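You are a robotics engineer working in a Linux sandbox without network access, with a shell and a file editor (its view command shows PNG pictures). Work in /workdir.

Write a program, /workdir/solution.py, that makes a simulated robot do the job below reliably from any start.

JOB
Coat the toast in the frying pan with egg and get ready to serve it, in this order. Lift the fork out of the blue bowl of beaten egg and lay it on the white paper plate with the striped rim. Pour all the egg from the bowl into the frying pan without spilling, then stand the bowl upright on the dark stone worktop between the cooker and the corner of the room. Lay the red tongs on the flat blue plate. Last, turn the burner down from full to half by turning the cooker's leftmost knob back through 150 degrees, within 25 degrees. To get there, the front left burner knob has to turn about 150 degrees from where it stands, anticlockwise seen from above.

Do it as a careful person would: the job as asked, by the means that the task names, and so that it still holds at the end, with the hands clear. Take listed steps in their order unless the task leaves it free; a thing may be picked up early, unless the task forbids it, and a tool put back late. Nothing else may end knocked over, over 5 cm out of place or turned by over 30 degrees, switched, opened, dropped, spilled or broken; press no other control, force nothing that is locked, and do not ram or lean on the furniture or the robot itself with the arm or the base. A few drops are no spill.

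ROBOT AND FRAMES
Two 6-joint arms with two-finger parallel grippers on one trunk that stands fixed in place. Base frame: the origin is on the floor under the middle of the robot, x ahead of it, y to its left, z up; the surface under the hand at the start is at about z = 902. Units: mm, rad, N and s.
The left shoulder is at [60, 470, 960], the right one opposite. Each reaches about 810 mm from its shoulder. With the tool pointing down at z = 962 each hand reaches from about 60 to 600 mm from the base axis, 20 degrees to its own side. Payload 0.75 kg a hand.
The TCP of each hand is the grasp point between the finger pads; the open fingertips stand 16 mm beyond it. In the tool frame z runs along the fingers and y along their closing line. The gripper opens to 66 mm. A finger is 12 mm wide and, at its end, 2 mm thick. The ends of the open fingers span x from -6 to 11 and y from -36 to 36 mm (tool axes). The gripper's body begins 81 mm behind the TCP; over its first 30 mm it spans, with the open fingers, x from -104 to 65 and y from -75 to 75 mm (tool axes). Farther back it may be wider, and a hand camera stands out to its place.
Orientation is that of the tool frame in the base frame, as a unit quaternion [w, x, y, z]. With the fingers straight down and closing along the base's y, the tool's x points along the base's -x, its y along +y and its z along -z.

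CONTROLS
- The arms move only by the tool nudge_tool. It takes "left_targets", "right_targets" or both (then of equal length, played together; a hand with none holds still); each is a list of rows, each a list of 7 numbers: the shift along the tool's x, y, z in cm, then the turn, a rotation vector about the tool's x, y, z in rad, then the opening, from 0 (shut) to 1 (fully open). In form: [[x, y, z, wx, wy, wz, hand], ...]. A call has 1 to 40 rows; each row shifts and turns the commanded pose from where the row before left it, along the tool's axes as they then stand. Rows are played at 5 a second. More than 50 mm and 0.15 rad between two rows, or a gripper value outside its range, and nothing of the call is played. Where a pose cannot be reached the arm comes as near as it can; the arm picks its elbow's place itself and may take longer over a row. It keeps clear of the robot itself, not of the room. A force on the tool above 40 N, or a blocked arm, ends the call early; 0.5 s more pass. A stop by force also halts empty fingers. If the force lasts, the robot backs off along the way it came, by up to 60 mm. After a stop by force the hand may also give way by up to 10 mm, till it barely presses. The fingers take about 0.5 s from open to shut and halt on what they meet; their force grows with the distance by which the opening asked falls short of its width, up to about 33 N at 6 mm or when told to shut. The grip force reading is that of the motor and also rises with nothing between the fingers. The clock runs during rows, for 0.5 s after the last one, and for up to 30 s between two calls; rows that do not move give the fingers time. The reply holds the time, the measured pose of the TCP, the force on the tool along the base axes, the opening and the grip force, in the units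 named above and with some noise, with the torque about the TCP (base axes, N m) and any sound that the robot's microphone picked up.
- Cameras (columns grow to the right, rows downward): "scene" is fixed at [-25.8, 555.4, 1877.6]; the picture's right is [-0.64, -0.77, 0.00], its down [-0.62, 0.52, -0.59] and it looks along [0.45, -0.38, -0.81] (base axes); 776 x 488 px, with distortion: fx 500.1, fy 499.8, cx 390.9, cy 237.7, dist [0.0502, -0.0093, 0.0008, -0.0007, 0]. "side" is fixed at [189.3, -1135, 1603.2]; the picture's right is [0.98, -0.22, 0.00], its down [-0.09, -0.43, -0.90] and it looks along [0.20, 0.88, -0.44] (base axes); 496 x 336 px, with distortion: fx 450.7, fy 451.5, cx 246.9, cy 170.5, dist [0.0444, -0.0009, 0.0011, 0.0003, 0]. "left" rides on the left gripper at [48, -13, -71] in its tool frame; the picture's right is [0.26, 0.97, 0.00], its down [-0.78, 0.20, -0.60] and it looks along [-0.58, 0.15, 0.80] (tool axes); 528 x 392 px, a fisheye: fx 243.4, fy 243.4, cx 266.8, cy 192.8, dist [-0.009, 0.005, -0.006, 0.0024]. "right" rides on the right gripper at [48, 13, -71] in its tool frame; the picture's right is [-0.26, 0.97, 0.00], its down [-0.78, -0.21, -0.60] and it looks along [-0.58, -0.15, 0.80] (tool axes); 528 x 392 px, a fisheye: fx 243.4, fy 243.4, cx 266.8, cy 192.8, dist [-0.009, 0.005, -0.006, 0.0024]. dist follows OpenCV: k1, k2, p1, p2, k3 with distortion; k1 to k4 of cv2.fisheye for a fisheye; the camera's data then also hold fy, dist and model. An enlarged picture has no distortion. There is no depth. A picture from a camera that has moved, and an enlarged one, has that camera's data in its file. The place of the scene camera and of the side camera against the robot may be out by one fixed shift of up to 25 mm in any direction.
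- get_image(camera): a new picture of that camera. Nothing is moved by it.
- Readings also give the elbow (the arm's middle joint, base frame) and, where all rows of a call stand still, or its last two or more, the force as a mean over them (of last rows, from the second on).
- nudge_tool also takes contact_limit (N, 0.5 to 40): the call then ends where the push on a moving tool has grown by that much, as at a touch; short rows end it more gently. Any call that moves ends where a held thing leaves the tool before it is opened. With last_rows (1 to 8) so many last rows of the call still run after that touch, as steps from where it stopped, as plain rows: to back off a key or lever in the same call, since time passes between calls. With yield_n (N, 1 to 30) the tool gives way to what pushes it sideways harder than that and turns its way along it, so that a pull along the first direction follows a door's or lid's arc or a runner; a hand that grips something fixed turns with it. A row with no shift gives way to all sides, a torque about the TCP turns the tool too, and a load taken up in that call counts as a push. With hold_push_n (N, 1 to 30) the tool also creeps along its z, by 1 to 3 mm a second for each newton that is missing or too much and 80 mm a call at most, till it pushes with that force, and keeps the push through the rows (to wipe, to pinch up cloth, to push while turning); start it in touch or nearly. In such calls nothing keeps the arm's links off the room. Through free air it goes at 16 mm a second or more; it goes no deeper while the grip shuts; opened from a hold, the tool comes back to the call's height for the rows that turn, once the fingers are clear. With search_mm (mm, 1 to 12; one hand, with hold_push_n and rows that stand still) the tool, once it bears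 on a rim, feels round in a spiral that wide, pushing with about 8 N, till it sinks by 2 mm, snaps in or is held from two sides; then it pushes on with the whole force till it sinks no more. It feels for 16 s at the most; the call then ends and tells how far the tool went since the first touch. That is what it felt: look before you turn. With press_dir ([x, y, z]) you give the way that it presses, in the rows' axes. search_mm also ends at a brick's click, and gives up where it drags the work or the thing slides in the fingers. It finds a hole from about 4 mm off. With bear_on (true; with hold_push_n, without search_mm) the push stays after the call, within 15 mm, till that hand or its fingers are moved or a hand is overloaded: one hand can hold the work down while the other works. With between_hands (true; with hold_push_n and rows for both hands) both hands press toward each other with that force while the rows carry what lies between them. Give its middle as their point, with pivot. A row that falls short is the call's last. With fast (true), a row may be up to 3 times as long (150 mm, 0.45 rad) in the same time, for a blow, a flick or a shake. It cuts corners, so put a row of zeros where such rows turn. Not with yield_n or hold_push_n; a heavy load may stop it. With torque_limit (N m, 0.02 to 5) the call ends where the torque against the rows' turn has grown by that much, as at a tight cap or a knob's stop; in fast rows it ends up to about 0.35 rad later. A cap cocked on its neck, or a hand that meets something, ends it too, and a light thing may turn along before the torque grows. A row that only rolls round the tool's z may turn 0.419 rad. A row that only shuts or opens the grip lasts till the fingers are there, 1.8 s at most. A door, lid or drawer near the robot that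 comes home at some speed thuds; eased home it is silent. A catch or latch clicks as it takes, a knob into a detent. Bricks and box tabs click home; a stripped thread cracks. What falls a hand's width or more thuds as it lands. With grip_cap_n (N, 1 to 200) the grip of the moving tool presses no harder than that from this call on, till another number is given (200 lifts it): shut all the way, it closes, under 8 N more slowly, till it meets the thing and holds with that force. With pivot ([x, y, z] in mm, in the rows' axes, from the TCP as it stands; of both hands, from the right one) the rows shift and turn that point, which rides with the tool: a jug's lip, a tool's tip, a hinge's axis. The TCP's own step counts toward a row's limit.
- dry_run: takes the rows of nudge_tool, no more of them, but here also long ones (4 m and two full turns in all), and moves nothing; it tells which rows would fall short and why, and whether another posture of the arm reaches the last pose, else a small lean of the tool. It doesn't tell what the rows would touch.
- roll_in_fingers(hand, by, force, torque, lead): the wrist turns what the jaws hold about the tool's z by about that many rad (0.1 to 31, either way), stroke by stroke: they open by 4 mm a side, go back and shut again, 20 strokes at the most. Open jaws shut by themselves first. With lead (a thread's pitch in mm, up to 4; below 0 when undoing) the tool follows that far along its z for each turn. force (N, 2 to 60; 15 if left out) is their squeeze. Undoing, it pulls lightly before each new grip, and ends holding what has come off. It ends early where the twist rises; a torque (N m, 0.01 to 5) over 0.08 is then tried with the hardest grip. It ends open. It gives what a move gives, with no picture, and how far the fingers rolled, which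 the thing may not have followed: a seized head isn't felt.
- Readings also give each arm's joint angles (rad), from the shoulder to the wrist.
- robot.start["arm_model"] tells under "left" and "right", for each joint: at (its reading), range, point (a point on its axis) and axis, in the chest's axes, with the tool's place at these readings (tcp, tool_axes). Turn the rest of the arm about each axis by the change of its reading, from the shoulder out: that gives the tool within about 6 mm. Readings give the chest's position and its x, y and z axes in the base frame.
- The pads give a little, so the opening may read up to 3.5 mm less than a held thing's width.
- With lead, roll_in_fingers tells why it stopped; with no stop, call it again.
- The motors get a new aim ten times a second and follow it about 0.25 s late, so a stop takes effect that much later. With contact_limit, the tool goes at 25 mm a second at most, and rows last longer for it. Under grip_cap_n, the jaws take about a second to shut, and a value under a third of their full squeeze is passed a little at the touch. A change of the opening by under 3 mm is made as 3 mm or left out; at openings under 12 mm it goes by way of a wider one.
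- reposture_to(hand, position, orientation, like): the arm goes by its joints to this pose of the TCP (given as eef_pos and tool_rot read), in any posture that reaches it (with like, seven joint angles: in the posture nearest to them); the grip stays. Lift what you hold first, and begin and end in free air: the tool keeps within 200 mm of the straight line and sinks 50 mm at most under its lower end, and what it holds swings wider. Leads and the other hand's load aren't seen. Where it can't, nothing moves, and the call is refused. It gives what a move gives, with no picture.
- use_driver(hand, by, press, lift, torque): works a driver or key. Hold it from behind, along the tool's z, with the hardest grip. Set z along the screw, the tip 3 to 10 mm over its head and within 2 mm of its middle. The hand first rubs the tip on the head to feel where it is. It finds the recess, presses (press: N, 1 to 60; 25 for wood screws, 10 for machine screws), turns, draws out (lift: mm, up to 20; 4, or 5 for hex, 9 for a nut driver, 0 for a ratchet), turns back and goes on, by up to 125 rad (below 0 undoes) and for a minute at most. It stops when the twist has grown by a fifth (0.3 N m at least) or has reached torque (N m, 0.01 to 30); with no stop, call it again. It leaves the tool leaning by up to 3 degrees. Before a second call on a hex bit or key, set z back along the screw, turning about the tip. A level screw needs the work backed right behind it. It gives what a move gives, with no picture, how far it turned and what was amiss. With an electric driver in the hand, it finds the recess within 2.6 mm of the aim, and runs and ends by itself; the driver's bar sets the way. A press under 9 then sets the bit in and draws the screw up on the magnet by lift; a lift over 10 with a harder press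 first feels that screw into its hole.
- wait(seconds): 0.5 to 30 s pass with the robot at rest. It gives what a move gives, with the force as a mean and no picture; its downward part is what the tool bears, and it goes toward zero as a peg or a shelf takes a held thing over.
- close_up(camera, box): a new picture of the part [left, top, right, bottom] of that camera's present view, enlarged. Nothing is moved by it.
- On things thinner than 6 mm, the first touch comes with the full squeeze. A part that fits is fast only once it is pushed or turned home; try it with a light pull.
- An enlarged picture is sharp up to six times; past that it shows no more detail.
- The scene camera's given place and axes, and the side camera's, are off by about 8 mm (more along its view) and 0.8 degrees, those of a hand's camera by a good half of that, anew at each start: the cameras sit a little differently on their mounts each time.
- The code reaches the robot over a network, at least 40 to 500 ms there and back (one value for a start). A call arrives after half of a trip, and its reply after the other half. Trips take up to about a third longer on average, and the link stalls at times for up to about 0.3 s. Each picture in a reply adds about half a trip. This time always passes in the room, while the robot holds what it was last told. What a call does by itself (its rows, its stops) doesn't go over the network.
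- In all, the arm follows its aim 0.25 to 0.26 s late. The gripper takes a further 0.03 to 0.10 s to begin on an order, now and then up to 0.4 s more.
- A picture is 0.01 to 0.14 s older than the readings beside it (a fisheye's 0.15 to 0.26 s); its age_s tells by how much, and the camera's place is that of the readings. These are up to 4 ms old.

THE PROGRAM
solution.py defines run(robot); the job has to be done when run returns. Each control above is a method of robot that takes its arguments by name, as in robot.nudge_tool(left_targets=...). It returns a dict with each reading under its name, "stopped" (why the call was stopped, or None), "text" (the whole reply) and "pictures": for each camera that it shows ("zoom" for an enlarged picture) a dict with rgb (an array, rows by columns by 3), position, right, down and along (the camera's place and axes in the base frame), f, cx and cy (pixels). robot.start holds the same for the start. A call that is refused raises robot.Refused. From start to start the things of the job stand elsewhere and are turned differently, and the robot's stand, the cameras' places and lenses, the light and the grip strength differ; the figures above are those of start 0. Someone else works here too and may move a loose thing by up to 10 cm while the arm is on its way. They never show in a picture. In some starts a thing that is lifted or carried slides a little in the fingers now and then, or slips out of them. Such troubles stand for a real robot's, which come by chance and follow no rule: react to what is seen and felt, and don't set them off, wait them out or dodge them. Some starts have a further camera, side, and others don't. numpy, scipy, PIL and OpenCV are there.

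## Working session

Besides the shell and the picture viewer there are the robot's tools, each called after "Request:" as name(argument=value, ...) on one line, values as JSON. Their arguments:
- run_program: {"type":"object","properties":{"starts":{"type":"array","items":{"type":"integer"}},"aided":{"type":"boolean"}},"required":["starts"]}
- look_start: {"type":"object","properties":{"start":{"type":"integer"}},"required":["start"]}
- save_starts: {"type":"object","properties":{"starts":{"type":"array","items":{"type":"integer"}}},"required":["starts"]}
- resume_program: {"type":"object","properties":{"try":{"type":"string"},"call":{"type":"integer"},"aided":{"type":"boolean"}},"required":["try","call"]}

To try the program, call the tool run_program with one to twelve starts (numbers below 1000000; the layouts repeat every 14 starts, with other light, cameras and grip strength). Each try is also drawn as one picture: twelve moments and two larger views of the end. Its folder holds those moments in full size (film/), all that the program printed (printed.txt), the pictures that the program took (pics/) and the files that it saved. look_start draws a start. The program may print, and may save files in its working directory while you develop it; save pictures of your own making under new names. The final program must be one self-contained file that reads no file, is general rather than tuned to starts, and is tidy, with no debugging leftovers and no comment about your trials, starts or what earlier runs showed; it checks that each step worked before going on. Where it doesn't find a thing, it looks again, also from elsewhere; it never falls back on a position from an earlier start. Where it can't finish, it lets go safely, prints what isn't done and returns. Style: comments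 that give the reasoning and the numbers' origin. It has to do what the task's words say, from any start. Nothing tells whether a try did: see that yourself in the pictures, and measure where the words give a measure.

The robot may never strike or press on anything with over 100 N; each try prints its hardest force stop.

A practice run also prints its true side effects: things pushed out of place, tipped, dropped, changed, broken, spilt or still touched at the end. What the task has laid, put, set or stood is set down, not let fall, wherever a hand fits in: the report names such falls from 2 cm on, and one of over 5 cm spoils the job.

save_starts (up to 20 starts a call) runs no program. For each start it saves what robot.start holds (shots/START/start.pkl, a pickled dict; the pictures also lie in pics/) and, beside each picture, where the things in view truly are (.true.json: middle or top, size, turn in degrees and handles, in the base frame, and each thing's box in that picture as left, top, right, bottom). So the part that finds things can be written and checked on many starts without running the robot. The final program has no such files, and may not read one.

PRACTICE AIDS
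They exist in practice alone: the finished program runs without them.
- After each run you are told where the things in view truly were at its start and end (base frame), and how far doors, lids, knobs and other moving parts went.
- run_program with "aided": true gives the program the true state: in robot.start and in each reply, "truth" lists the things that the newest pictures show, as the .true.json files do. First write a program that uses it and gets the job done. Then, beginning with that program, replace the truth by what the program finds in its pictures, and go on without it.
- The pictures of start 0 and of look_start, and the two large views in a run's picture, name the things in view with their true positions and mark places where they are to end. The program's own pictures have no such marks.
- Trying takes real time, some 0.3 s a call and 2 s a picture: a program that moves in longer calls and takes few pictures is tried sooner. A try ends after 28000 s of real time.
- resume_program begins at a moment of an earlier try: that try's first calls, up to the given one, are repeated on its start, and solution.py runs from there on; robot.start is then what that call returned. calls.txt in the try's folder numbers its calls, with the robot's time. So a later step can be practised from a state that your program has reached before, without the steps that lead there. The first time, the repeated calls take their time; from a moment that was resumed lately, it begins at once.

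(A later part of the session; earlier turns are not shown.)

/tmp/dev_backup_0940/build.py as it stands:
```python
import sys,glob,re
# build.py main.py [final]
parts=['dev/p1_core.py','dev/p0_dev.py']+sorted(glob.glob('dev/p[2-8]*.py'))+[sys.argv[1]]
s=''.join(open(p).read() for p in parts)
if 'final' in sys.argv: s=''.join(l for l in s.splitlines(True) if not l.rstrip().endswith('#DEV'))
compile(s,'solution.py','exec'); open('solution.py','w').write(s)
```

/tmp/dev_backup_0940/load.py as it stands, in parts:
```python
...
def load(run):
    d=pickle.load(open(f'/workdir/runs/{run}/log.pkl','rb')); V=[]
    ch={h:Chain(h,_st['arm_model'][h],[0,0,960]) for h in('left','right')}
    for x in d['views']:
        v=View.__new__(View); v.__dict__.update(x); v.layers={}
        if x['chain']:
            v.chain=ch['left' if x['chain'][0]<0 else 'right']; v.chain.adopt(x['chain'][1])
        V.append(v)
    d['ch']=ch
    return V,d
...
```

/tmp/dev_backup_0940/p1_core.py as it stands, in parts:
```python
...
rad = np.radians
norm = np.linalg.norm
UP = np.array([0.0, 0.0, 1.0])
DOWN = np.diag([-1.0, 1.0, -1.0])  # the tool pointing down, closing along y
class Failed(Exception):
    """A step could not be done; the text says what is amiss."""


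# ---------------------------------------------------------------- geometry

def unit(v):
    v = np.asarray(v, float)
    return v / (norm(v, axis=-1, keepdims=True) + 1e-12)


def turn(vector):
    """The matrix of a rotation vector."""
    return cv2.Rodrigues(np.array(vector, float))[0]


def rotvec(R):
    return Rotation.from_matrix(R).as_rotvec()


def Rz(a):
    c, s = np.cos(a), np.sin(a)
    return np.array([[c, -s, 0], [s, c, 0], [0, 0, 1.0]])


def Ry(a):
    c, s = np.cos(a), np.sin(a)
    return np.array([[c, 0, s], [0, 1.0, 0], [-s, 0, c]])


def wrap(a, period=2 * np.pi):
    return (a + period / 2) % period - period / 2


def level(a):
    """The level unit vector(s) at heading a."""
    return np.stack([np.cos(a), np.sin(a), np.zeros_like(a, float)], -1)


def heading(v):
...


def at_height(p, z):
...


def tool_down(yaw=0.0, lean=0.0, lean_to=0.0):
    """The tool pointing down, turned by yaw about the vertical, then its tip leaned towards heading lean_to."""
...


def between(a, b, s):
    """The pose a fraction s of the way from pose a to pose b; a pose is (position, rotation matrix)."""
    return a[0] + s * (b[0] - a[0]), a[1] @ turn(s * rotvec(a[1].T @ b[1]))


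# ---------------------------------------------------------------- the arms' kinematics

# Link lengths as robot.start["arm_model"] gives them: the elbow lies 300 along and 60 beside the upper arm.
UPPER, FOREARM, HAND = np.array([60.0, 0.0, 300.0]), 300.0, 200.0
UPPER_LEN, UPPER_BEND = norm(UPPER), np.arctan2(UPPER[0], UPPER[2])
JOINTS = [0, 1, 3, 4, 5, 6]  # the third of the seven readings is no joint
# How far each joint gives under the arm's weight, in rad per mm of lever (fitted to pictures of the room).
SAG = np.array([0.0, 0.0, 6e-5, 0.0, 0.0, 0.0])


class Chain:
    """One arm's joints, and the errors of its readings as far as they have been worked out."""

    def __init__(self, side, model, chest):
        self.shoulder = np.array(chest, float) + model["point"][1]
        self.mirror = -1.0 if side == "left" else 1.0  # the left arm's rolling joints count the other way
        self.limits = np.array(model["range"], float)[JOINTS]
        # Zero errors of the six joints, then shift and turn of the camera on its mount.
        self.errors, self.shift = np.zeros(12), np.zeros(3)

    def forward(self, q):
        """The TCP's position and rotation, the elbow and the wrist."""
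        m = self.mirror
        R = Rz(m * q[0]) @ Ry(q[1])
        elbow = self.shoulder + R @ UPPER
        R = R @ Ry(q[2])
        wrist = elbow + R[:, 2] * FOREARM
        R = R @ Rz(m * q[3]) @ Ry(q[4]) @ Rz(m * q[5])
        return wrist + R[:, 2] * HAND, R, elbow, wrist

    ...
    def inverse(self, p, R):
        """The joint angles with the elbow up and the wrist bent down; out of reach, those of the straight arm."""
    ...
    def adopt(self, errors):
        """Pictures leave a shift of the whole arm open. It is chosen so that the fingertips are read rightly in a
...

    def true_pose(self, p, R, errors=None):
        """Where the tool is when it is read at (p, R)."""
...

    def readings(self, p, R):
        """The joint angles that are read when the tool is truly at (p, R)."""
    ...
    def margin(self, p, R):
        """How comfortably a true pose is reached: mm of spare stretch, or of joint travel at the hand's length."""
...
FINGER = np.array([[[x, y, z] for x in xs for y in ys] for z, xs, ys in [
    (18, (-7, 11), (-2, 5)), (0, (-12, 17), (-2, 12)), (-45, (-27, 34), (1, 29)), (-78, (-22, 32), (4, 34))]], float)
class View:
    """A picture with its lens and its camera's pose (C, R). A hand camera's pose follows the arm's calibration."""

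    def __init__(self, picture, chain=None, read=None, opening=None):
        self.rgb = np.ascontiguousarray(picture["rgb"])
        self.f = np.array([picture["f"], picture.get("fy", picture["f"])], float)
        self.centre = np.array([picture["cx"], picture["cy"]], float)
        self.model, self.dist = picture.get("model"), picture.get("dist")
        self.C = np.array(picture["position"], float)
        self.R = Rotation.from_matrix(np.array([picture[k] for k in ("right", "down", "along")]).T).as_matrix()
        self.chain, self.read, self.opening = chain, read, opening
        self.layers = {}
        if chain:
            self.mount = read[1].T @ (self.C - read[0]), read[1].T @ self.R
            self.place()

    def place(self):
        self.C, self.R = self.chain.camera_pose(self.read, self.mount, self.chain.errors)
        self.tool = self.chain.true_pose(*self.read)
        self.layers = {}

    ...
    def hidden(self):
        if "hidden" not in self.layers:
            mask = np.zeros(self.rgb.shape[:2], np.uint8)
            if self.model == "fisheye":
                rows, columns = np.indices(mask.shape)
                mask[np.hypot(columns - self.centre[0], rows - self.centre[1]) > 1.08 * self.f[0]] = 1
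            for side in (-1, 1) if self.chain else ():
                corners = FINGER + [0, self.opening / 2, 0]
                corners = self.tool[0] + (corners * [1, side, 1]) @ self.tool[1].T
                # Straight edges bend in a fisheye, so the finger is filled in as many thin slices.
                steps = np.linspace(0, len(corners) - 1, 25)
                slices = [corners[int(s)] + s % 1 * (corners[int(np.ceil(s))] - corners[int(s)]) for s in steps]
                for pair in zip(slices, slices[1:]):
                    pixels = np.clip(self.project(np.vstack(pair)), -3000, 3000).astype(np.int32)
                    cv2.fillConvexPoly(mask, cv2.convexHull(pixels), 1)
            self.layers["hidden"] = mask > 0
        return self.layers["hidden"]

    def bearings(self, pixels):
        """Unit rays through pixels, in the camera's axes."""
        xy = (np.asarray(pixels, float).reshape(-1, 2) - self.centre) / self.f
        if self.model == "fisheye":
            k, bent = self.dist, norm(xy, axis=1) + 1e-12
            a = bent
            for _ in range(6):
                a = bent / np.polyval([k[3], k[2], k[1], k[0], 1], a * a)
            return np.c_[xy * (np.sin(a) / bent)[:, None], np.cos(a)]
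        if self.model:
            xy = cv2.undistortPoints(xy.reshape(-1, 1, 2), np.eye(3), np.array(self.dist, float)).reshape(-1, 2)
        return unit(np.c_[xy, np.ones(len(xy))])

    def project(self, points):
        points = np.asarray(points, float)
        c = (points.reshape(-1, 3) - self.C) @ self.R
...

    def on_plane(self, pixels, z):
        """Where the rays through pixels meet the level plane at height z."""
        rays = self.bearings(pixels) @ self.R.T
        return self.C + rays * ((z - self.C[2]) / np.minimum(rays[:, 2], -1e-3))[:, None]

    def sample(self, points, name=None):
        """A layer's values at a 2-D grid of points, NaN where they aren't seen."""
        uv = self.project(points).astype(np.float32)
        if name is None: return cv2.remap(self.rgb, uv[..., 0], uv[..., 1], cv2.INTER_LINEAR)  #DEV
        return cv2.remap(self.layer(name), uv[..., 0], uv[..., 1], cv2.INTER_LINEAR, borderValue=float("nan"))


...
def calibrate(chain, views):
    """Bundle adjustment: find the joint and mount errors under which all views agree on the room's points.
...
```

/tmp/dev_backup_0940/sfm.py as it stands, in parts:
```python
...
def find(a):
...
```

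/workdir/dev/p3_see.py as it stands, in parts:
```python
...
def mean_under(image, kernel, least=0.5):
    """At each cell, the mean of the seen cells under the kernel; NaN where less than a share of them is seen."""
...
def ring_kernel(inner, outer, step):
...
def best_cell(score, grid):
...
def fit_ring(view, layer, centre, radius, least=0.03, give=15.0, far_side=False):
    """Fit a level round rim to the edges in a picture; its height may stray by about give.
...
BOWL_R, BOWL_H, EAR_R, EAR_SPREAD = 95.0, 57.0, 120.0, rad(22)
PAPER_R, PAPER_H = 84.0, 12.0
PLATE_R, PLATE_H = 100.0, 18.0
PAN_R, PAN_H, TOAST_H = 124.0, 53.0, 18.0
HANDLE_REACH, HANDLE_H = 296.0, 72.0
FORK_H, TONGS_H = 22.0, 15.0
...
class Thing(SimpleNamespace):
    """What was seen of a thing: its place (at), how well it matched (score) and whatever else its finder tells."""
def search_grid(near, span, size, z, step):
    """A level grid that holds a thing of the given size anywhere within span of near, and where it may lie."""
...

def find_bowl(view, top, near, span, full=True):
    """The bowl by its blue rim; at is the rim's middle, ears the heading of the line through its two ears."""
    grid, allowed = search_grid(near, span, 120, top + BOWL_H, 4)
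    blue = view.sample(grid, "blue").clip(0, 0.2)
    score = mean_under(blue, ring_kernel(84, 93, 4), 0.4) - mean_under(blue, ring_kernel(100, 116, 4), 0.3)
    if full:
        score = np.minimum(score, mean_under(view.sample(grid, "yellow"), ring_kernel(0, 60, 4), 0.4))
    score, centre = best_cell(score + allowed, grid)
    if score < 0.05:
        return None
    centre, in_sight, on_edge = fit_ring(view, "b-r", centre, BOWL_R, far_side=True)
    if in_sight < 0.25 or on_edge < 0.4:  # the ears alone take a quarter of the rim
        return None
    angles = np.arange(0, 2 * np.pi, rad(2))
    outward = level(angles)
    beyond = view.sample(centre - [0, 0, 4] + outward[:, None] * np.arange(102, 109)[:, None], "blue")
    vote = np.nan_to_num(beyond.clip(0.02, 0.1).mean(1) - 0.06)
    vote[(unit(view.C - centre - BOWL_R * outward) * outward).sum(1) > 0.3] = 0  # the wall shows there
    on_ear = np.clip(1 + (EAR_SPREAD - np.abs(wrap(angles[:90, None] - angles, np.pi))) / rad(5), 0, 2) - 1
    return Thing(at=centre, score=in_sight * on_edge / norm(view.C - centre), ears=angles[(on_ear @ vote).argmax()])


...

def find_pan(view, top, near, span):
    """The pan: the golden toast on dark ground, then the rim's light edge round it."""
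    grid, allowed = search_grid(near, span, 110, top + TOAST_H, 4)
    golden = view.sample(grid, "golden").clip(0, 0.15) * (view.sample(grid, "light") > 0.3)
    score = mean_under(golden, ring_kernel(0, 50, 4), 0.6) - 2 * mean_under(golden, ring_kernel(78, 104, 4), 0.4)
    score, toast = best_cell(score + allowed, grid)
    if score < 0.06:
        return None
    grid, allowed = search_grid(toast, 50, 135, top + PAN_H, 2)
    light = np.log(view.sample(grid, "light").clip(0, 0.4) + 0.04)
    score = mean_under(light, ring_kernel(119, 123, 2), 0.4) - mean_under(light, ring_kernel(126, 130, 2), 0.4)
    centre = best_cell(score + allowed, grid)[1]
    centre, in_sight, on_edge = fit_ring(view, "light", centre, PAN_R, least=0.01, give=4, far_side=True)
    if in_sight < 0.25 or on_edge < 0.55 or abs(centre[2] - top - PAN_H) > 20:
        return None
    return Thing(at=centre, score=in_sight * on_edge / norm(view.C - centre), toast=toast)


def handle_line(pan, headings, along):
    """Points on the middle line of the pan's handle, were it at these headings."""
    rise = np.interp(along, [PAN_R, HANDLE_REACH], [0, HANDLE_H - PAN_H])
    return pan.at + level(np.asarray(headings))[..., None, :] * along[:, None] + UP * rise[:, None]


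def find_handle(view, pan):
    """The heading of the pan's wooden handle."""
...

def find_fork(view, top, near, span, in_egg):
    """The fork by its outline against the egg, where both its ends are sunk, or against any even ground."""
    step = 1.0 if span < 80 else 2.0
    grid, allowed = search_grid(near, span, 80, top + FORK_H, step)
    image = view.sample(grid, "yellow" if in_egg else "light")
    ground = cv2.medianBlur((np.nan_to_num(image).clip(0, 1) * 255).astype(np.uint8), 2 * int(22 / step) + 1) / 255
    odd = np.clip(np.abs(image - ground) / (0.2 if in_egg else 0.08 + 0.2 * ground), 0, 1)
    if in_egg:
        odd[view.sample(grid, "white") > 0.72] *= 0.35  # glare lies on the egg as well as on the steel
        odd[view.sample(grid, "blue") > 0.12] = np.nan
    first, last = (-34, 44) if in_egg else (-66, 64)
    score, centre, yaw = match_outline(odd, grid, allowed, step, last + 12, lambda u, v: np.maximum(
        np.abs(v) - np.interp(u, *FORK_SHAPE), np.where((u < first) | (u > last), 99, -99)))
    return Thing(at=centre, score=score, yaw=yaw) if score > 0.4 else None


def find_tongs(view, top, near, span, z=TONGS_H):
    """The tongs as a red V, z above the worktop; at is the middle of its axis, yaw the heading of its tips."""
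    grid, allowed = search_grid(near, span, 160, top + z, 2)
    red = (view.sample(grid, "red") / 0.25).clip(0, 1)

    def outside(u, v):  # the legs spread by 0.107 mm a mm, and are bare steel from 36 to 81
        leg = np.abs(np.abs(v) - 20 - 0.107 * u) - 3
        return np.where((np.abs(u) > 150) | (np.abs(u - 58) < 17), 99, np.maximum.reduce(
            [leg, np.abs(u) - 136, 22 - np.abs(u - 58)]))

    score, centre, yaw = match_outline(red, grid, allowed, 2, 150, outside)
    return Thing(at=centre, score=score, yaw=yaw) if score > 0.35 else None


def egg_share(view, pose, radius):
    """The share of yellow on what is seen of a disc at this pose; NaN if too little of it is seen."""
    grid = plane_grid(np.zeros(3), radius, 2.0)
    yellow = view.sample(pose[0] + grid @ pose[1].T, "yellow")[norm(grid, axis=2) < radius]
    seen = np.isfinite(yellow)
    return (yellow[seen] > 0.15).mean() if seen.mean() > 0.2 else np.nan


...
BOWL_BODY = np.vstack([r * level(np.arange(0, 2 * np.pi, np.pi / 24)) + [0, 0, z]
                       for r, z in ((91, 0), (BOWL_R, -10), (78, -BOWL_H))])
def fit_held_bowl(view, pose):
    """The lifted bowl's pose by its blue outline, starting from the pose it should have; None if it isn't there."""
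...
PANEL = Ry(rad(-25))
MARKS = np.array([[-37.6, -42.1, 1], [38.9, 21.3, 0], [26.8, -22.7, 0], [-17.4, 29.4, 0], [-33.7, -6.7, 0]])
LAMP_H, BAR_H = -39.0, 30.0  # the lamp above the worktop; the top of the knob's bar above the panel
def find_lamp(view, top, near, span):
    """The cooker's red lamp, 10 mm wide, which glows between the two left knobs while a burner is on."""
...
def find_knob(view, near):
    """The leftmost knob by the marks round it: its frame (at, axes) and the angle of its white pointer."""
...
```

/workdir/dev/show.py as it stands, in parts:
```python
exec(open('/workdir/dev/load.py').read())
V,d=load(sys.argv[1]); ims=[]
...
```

View /tmp/m.png

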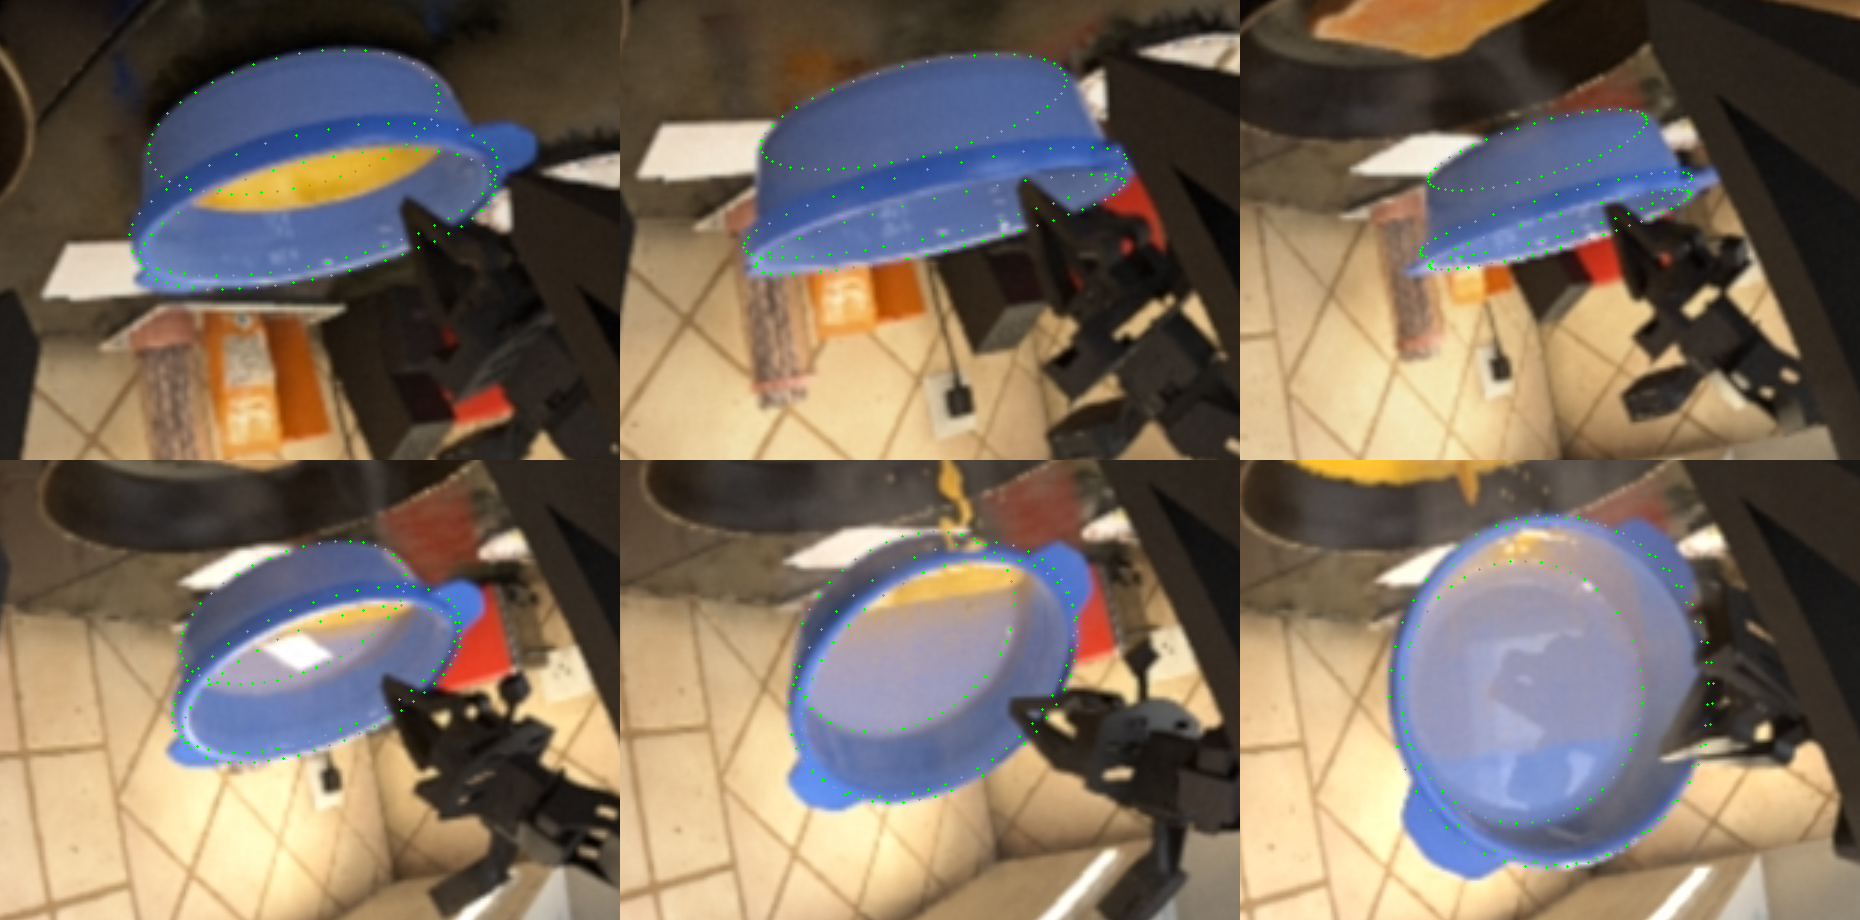

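```bash
cd /workdir; python3 - <<'E'
import re
s=open('dev/p1_core.py').read()
s=s.replace('''    """A step could not be done; the text says what is amiss."""
''','''    """A step could not be done; the text says what is amiss."""


class Slipped(Exception):
    """The shut fingers hold nothing."""
''')
s=s.replace('''def between(a, b, s):
    """The pose a fraction s of the way from pose a to pose b; a pose is (position, rotation matrix)."""
    return a[0] + s * (b[0] - a[0]), a[1] @ turn(s * rotvec(a[1].T @ b[1]))
''','''def between(a, b, s):
    """The pose a fraction s of the way from pose a to pose b; a pose is (position, rotation matrix)."""
    return a[0] + s * (b[0] - a[0]), a[1] @ turn(s * rotvec(a[1].T @ b[1]))


def apart(a, b):
    """The distance and the angle between two poses."""
    return np.array([norm(b[0] - a[0]), norm(rotvec(a[1].T @ b[1]))])


def compose(a, b):
    return a[0] + a[1] @ b[0], a[1] @ b[1]


def invert(a):
    return -a[1].T @ a[0], a[1].T


def raised(pose, height):
    return pose[0] + height * UP, pose[1]


def placed(pose, points):
    """Points given in a pose's own frame, in the frame that the pose is given in."""
    return pose[0] + points @ pose[1].T


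def level_gap(a, b):
    return norm((a - b)[..., :2], axis=-1)


def box_points(xs, ys, zs):
    return np.array([[x, y, z] for x in xs for y in ys for z in zs], float)
''')
a=s.index('    def on_plane('); b=s.index('    def sample(')
s=s[:a]+s[b:]
# only the hand cameras' fisheye pictures are used
a=s.index('        self.model, self.dist ='); b=s.index('    def place(self)')
s=s[:a]+'''        self.dist = np.r_[picture["dist"][::-1], 1]
        axes = Rotation.from_matrix(np.array([picture[k] for k in ("right", "down", "along")]).T).as_matrix()
        self.chain, self.read, self.opening = chain, read, opening
        self.mount = compose(invert(read), (np.array(picture["position"], float), axes))
        self.place()

'''+s[b:]
s=s.replace('''    """A picture with its lens and its camera's pose (C, R). A hand camera's pose follows the arm's calibration."""

    def __init__(self, picture, chain=None, read=None, opening=None):''','''    """A hand camera's fisheye picture with the camera's pose (C, R), which follows the arm's calibration."""

    def __init__(self, picture, chain, read, opening):''')
s=s.replace('''[picture["f"], picture.get("fy", picture["f"])]''','''[picture["f"], picture["fy"]]''')
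s=s.replace('''            mask = np.zeros(self.rgb.shape[:2], np.uint8)
            if self.model == "fisheye":
                rows, columns = np.indices(mask.shape)
                mask[np.hypot(columns - self.centre[0], rows - self.centre[1]) > 1.08 * self.f[0]] = 1
            for side in (-1, 1) if self.chain else ():
                corners = FINGER + [0, self.opening / 2, 0]
                corners = self.tool[0] + (corners * [1, side, 1]) @ self.tool[1].T
''','''            rows, columns = np.indices(self.rgb.shape[:2])
            mask = (np.hypot(columns - self.centre[0], rows - self.centre[1]) > 1.08 * self.f[0]).astype(np.uint8)
            for side in (-1, 1):
                corners = placed(self.tool, (FINGER + [0, self.opening / 2, 0]) * [1, side, 1])
''')
a=s.index('    def bearings('); b=s.index('    def sample(')
s=s[:a]+'''    def bearings(self, pixels):
        """Unit rays through pixels, in the camera's axes."""
        xy = (np.asarray(pixels, float).reshape(-1, 2) - self.centre) / self.f
        a = bent = norm(xy, axis=1) + 1e-12
        for _ in range(6):
            a = bent / np.polyval(self.dist, a * a)
        return np.c_[xy * (np.sin(a) / bent)[:, None], np.cos(a)]

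    def project(self, points):
        c = (points - self.C) @ self.R
        r = norm(c[..., :2], axis=-1, keepdims=True) + 1e-12
        a = np.minimum(np.arctan2(r, c[..., 2:]), 1.5)
        return c[..., :2] * a * np.polyval(self.dist, a * a) / r * self.f + self.centre

'''+s[b:]
open('dev/p1_core.py','w').write(s)

s=open('dev/load.py').read()
s=s.replace("        if x['chain']:\n","        if x.get('model',1) is None: V.append(None); continue\n        if len(v.dist)==4: v.dist=np.r_[v.dist[::-1],1]\n        if x['chain']:\n")
open('dev/load.py','w').write(s)

s=open('dev/p3_see.py').read()
a=s.index('def find_pan('); b=s.index('def handle_line(')
s=s[:a]+'''def find_pan(view, top, near, span):
    """The pan by its rim's light edge, sought round the golden toast or, where egg hides that, round near."""
    grid, allowed = search_grid(near, span, 110, top + TOAST_H, 4)
    golden = view.sample(grid, "golden").clip(0, 0.15) * (view.sample(grid, "light") > 0.3)
    score = mean_under(golden, ring_kernel(0, 50, 4), 0.6) - 2 * mean_under(golden, ring_kernel(78, 104, 4), 0.4)
    score, toast = best_cell(score + allowed, grid)
    grid, allowed = search_grid(toast if score > 0.06 else near, 50, 135, top + PAN_H, 2)
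    light = np.log(view.sample(grid, "light").clip(0, 0.4) + 0.04)
    score = mean_under(light, ring_kernel(119, 123, 2), 0.4) - mean_under(light, ring_kernel(126, 130, 2), 0.4)
    centre = best_cell(score + allowed, grid)[1]
    centre, in_sight, on_edge = fit_ring(view, "light", centre, PAN_R, least=0.01, give=4, far_side=True)
    if in_sight < 0.25 or on_edge < 0.55 or abs(centre[2] - top - PAN_H) > 20:
        return None
    return Thing(at=centre, score=in_sight * on_edge / norm(view.C - centre))


'''+s[b:]
s=s.replace('def find_fork(view, top, near, span, in_egg):','def find_fork(view, top, near, span, in_egg=False):')
s=s.replace('''def find_tongs(view, top, near, span, z=TONGS_H):
    """The tongs as a red V, z above the worktop; at is the middle of its axis, yaw the heading of its tips."""
    grid, allowed = search_grid(near, span, 160, top + z, 2)''','''def find_tongs(view, top, near, span):
    """The tongs as a red V; at is the middle of its axis, yaw the heading of its tips."""
    grid, allowed = search_grid(near, span, 160, top + TONGS_H, 2)''')
s=s.replace('''def find_bowl(view, top, near, span, full=True):''','''def find_bowl(view, top, near, span):''')
s=s.replace('''    if full:
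        score = np.minimum(score, mean_under(view.sample(grid, "yellow"), ring_kernel(0, 60, 4), 0.4))
''','')
s=s.replace('''    if in_sight < 0.25 or on_edge < 0.4:  # the ears alone take a quarter of the rim
''','''    if in_sight < 0.25 or on_edge < 0.4 or abs(centre[2] - top - BOWL_H) > 30:  # the ears take a quarter of the rim
''')
s=s.replace('view.sample(pose[0] + grid @ pose[1].T, "yellow")','view.sample(placed(pose, grid), "yellow")')
open('dev/p3_see.py','w').write(s)
E
cat > dev/p2_arm.py <<'E'


# ---------------------------------------------------------------- the arms

FULL_OPEN = 66.0
STILL = [0.0] * 6


class Arm:
    """Moves one hand by true poses and keeps track of the pose that it was last told."""

    def __init__(self, robot, side):
        self.robot, self.side = robot, side
        self.chain = Chain(side, robot.start["arm_model"][side], robot.start["chest position"])
        self.reply = robot.start
        self.told = self.read
        self.goal = self.pose
        self.opening = FULL_OPEN
        self.held = None  # what the fingers hold: its points, the tool's pose in its frame, where it was taken
        self.way = np.zeros(6, int)  # 1 where a joint's reading last went up
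        self.lag = np.zeros((2, 6))  # by that way and by joint

    @property
    def read(self):
        w, x, y, z = self.reply[self.side + "_tool_rot"]
        return np.array(self.reply[self.side + "_eef_pos"], float), Rotation.from_quat([x, y, z, w]).as_matrix()

    @property
    def pose(self):
        return self.chain.true_pose(*self.read)

    @property
    def width(self):
        return self.reply[self.side + "_width"]

    def play(self, rows, **options):
        self.reply = self.robot.nudge_tool(**{self.side + "_targets": rows}, **options)
        return self.reply["stopped"]

    def follow(self, poses, speed=150.0, spin=0.6, rest=1, free=True, **options):
        """Go through true poses in straight lines, at mm/s and rad/s. Returns why it was stopped, or None.

        Friction makes each joint stop short, by an amount that depends on which way it last turned. That lag is
        added to its aim, and learned anew from every move that is free of contact.
        """
        start, told, rows = self.pose, self.told, []
        turned_at, joints, hand = self.chain.inverse(*self.read), np.arange(6), self.opening / FULL_OPEN
        for pose in poses:
            n = int(np.ceil(5 * max(*apart(start, pose) / [speed, spin], 0.01)))
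            for k in range(1, n + 1):
                q = self.chain.readings(*between(start, pose, k / n))
                moves = np.abs(q - turned_at) > 0.003
                self.way, turned_at = np.where(moves, q > turned_at, self.way), np.where(moves, q, turned_at)
                aim = self.chain.forward(q + self.lag[self.way, joints])[:2]
                shift, twist = told[1].T @ (aim[0] - told[0]), rotvec(told[1].T @ aim[1])
                parts = int(max(norm(shift) / 49, norm(twist) / 0.148)) + 1  # a row's limits
                for j in range(parts):
                    rows.append(np.r_[turn(-twist * j / parts) @ shift / parts / 10, twist / parts, hand])
                told = aim
            start = pose
        rows = [row.tolist() for row in rows] + [STILL + [hand]] * rest
        self.goal = poses[-1]
        for k in range(0, len(rows), 40):
            stopped = self.play(rows[k:k + 40], **options)
            if stopped:
                LOG(self, rows, options)  #DEV
                self.told = self.read
                return stopped
        self.told = told
        LOG(self, rows, options, free)  #DEV
        if free:
            lag = self.chain.inverse(*told) - self.chain.inverse(*self.read)
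            self.lag[self.way, joints] = np.clip(lag, -0.09, 0.09)
        return None

    def move(self, poses, **pace):
        """Follow poses through free air. Friction alone can read as a push, so a stop is given two more tries."""
        for _ in range(3):
            stopped = self.follow(poses, **pace)
            self.check_grip()
            if not stopped:
                return
            poses = poses[np.argmin([apart(self.pose, pose) @ [1, 200] for pose in poses]):]
        raise Failed(f"the {self.side} arm is held up: {stopped}")

    def settle(self, within=3.0):
        """Aim at the goal again until the TCP is within so many mm of it."""
        for _ in range(2):
            if norm(self.goal[0] - self.pose[0]) > within:
                self.move([self.goal], speed=60)

    def grip(self, opening, rows=1):
        self.opening = opening
        self.play([STILL + [opening / FULL_OPEN]] * rows)
        LOG(self, [0] * rows, {})  #DEV

    def check_grip(self):
        if self.held and self.width < 1.0:  # the thinnest thing held, the bowl's wall, reads over 2
            self.held = None
            raise Slipped

    def look(self):
        view = View(self.robot.get_image(camera=self.side)["pictures"][self.side], self.chain, self.read, self.width)
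        KEEP(view, self.side)  #DEV
        return view
E
cat > dev/p0_dev.py <<'E'
import pickle, time, traceback  #DEV
np.set_printoptions(precision=1,suppress=True,linewidth=200,legacy='1.25')  #DEV
KEPT=[]; MOVES=[]; NOTES={}; T0=time.time(); DRY=False  #DEV
def KEEP(view,side): KEPT.append(view); print(f'   view {len(KEPT)-1} {side} wall={time.time()-T0:.0f}')  #DEV
def LOG(arm,rows,options,free=False):  #DEV
    r=arm.reply; p,R=arm.pose; F=np.array(r[arm.side+'_ft_force']); MOVES.append((arm.side,arm.chain.inverse(*arm.told),arm.chain.inverse(*arm.read),F,r[arm.side+'_wrist_torque'],len(rows),arm.way.copy(),free,arm.chain.readings(*arm.goal),bool(arm.held),r['t'],r['stopped']))  #DEV
    print(f"   t={r['t']:.1f} wall={time.time()-T0:.0f} {arm.side[0]} n={len(rows)} {options or ''} p={p.round(0)} off={(p-arm.goal[0]).round(1)} rot={np.degrees(rotvec(R@arm.goal[1].T))} m={arm.chain.margin(p,R):.0f} F={F.round(0)} w={arm.width} g={r[arm.side+'_gripper_force']}", r['stopped'] or '', *[f'{k}={v}' for k,v in r.items() if 'sound' in k or 'hear' in k or 'short' in k])  #DEV
def DUMP(**k): pickle.dump(dict(views=[dict(v.__dict__,layers={},chain=v.chain and (v.chain.mirror,v.chain.errors)) for v in KEPT],moves=MOVES,notes=NOTES,**k),open('log.pkl','wb'))  #DEV
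def SAY(*a): print('  >',*a)  #DEV
E
cat > dev/p4_plan.py <<'E'


# ---------------------------------------------------------------- planning round the things

def hand_points(arm, pose):
    """Points that outline the hand behind its fingers, and the forearm; the task's sizes, refined by pictures."""
    side = 13 * arm.chain.mirror
    own = np.vstack([box_points((-15, 28), (-76, -38, 0, 38, 76), (-78, -100)),  # the fingers' rail
                     box_points((45, 66), (side - 16, side + 16), (-70, -95)),  # the camera
                     box_points((-110, -70), (-22, 22), (-98, -140)),  # the bracket opposite it
                     box_points((-35, 35), (-40, 40), (-135, -170, -215))])  # the wrist
    elbow, wrist = arm.chain.forward(arm.chain.readings(*pose))[2:]
    return np.vstack([placed(pose, own), np.linspace(wrist, elbow, 6) - 35 * UP])


def finger_points(pose, opening):
    finger = FINGER.reshape(-1, 3) + [0, opening / 2, 0]
    return placed(pose, np.vstack([finger, finger * [1, -1, 1]]))


def lack(value, wanted):
    return max(0.0, wanted - value)


class Room:
    """The worktop's height and where each thing was last seen; None if it wasn't yet, or is in the hand."""

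    def __init__(self):
        self.top = 902.0  # the task's figure; the true height is then measured by the rims
        self.bowl = self.paper = self.plate = self.pan = self.handle = self.knob = None

    def posts(self):
        """Upright cylinders that hold what stands on the worktop: centres, radii, heights."""
        line = handle_line(self.pan, self.handle.yaw, np.linspace(PAN_R, HANDLE_REACH - 16, 10))
        posts = [(self.pan.at, PAN_R, PAN_H)] + [(p, 23, p[2] - self.pan.at[2] + PAN_H + 9) for p in line]
        posts += [(plate.at, r, 38) for plate, r in ((self.paper, PAPER_R), (self.plate, PLATE_R)) if plate]
        if self.bowl:
            posts.append((self.bowl.at, BOWL_R, BOWL_H))
            posts += [(self.bowl.at + s * 85 * level(self.bowl.ears), EAR_R - 85, BOWL_H) for s in (-1, 1)]
        return (np.array(column) for column in zip(*posts))

    def rise(self, points, gap):
        """How far the points have to be raised to pass gap mm above and beside all that stands on the worktop."""
        centres, radii, heights = self.posts()
        over = level_gap(points[:, None], centres) < radii + gap
        return (self.top + (over * heights).max(1) + gap - points[:, 2]).max()

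    def clearance(self, points, but=None):
        """The points' least distance from the things on the worktop, but for one, and from those along the wall."""
        centres, radii, heights = self.posts()
        distance = np.hypot((level_gap(points[:, None], centres) - radii).clip(0),
                            (points[:, 2:] - self.top - heights).clip(0))
        if but:
            distance = distance[:, level_gap(centres, but.at) > 0]
        return min(distance.min(), self.knob.at[0] + 430 - points[:, 0].max())  # the strip along the wall is full

    def comfort(self, arm, pose, lift=0.0):
        """A cost that grows as the hand nears things or the arm nears its limits, at this pose and lift mm above."""
        spare = min(arm.chain.margin(*pose), arm.chain.margin(*raised(pose, lift)))
        points = hand_points(arm, pose)
        gap = min(self.clearance(points), points[:, 2].min() - self.top)
        return np.inf if spare < 5 or gap < 10 else 2 * lack(spare, 40) + 2 * lack(gap, 30)


HOVER = 80.0  # above a grip: the fingertips then clear the bowl's rim by 30 mm


def lying(thing):
    return thing.at, Rz(thing.yaw)


def best_lay(arm, room, kind, grip, plate):
    """The cost and the pose of a long thing laid across the middle of a plate, at the heading that suits best."""
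    at, best = at_height(plate.at, room.top + kind.height + kind.on_plate), (np.inf, None)
    for roll in rad([0, -15, 15]):  # rolled about its length it still lies down flat, and the arm reaches farther
        for yaw in rad(np.arange(-180, 180, 15)):
            pose = at, Rz(yaw) @ turn([roll, 0, 0])
            cost = 100 * abs(roll) + 3 * abs(arm.chain.readings(*compose(pose, grip))[5])
            if cost < best[0]:
                cost += 2 * lack(room.clearance(placed(pose, kind.points), plate), 35)
                best = min(best, (cost + room.comfort(arm, compose(pose, grip), 50), pose), key=lambda b: b[0])
    return best


def best_grip(arm, room, kind, thing, plate):
    """The tool's pose in a long thing's frame: closing across it, and leaned along it as far as the reach asks."""
    options = []
    for lean in rad([0, -12, 12, -24, 24, -36, 36]):
        for flip in (0, np.pi):
            R = tool_down(flip, lean)
            grip = np.array([kind.grip_at, 0, 0]) - kind.depth * R[:, 2], R
            pose = compose(lying(thing), grip)
            cost = 25 * abs(lean) + 3 * abs(arm.chain.readings(*pose)[5]) + room.comfort(arm, pose, HOVER)
            options.append((cost, grip))
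    best = np.inf, None
    for cost, grip in sorted(options, key=lambda o: o[0]):
        if cost < best[0]:
            best = min(best, (cost + best_lay(arm, room, kind, grip, plate)[0], grip), key=lambda b: b[0])
    if best[0] == np.inf:
        raise Failed(f"the {kind.name} or the plate is out of reach")
    return best[1]


LIP_R, WALL_FLARE = 88.0, rad(13)
EAR_FREE = rad(42)  # from an ear's middle, for the fingers and for the stream: its 22 degrees and 30 mm of rim
LAST_TILT = rad(100)  # past 77 degrees the wall slopes down to the lip


def bowl_points(ears):
    """The bowl's outline in its own frame, with its ears at this heading."""
    corners = ears + rad([-12, 12, 168, 192])
    return np.vstack([BOWL_BODY[::3], EAR_R * level(corners) - 5 * UP, [[0, 0, -BOWL_H]]])


def rim_grip(lean, flip):
    """The tool astride the wall, 12 mm below the rim, leaned along the wall so that the wrist can stay back."""
    return (np.array([LIP_R - 1, 12 * np.sin(lean), -12]),
            Ry(WALL_FLARE) @ turn([lean, 0, 0]) @ Rz(np.pi / 2 + flip) @ DOWN)


def pour_pose(arm, room, grip, points, pour, tilt):
    """The bowl's pose at a tilt, as low as it may be, and the height of its lip above the worktop.

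    pour is the heading of the stream, the lip's place round the rim from the grip, and how far from the pan's
    middle towards the shoulder the stream lands.
    """
    towards, lip_at, short = pour
    home = unit(at_height(arm.chain.shoulder - room.pan.at, 0))
    # Egg starts to run at about 30 degrees; before that the bowl may stay nearer, where the arm reaches better.
    # The stream carries some 15 mm beyond the lip.
    lip = room.pan.at + home * (short + np.interp(tilt, rad([0, 22]), [55, 0])) - 15 * level(towards)
    tipped = turn(tilt * level(towards + np.pi / 2))
    bowl = at_height(lip, room.top) - tipped @ (LIP_R * level(towards)), tipped @ Rz(towards - lip_at)
    height = max(room.rise(placed(bowl, points), 24),
                 room.rise(hand_points(arm, compose(raised(bowl, 80), grip)) - 80 * UP, 30))
    return raised(bowl, height), height


def pour_cost(arm, room, grip, pour):
    """Low where the arm has reach to spare and the egg falls a short way onto the middle of the toast."""
    spare, gap, fall, points = np.inf, np.inf, 0.0, BOWL_BODY[::3]
    for tilt in rad([22, 100, 0, 44, 66, 88]):
        bowl, height = pour_pose(arm, room, grip, points, pour, tilt)
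        tool = compose(bowl, grip)
        spare = min(spare, arm.chain.margin(*tool))
        gap = min(gap, room.clearance(np.vstack([placed(bowl, points), hand_points(arm, tool)])))
        fall = max(fall, height - np.interp(tilt, rad([0, 22, 44, 100]), [200, 130, 105, 120]))
        if spare < 5 or gap < 10 or fall > 50:
            return np.inf
    return 2 * lack(spare, 40) + fall + 0.4 * pour[2]


def pours_for(arm, room, grip):
    """For each place of the lip round the rim, the best pour with this grip, as (cost, pour)."""
    best = []
    for lip_at in rad([-135, -120, -105, -90, -75, 75, 90, 105, 120, 135]):
        # The bowl stays on the pan's left or far side, so that the right camera sees the pan under it.
        rough = [(towards, lip_at, 45.0) for towards in rad(np.arange(-210, -14, 15))]
        cost, pour = min((pour_cost(arm, room, grip, pour), pour) for pour in rough)
        if cost < np.inf:
            best.append(min((pour_cost(arm, room, grip, pour[:2] + (s,)), pour[:2] + (s,)) for s in (0, 15, 30, 45)))
    return best


def best_pour(arm, room, grip, ears, pours, bowl):
    """The cheapest of these pours that misses the ears and to which the bowl can be carried level from its pose."""
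    best = np.inf, None
    for cost, pour in sorted(pours):
        if cost < best[0] and abs(wrap(pour[1] - ears, np.pi)) > EAR_FREE:
            start = pour_pose(arm, room, grip, BOWL_BODY[::3], pour, 0.0)[0]
            spare = min(arm.chain.margin(*compose(between(bowl, start, s), grip)) for s in np.arange(0.1, 1, 0.2))
            angle = apart(bowl, start)[1]
            if spare > 5 and angle < rad(120):
                best = min(best, (cost + 2 * lack(spare, 40) + 8 * angle, pour))
    return best


def best_rim_grip(arm, room):
    """Where round the rim and how to take the bowl so that it can be poured: (heading, grip)."""
    best, lifted = (np.inf, None, None), SimpleNamespace(**vars(room))
    for lean in rad([-40, -30, 30, 40]):
        for flip in (0, np.pi):
            grip = rim_grip(lean, flip)
            bowl, room.bowl = room.bowl, None
            pours = pours_for(arm, room, grip)
            for yaw in rad(np.arange(-180, 180, 10)):
                if abs(wrap(yaw - bowl.ears, np.pi)) > EAR_FREE:
                    pose, room.bowl = (bowl.at, Rz(yaw)), bowl
                    cost = room.comfort(arm, compose(pose, grip), HOVER) + 20 * abs(lean)
                    room.bowl = None
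                    if cost < best[0]:
                        cost += best_pour(arm, room, grip, bowl.ears - yaw, pours, raised(pose, HOVER))[0]
                        best = min(best, (cost, yaw, grip), key=lambda b: b[0])
            room.bowl = bowl
    SAY('rim grip', best[0], best[1] is not None and np.degrees(best[1]), best[2] and best[2][0])  #DEV
    if best[0] == np.inf:
        raise Failed("no grip on the bowl reaches over the pan")
    return best[1:]


def best_stand(arm, room):
    """The pose in which the held bowl is to stand on the worktop.

    The stone begins 100 mm left of the knob, and its front strip is free up to 350 mm behind the knob. The bowl's
    foot is 78 mm in radius, so it is kept 25 mm or more inside those bounds.
    """
    best, now = (np.inf, None), compose(arm.pose, invert(arm.held.grip))
    for x, y, _ in box_points((190, 215, 240), np.arange(205, 480, 25), [0]):
        for yaw in rad(np.arange(-180, 180, 15)):
            pose = at_height(room.knob.at + [x, y, 0], room.top + BOWL_H), Rz(yaw)
            angle = abs(wrap(yaw - heading(now[1][:, 0])))
            cost = 0.1 * np.hypot(x - 215, y - 230) + 8 * angle
            if cost < best[0] and angle < rad(120):
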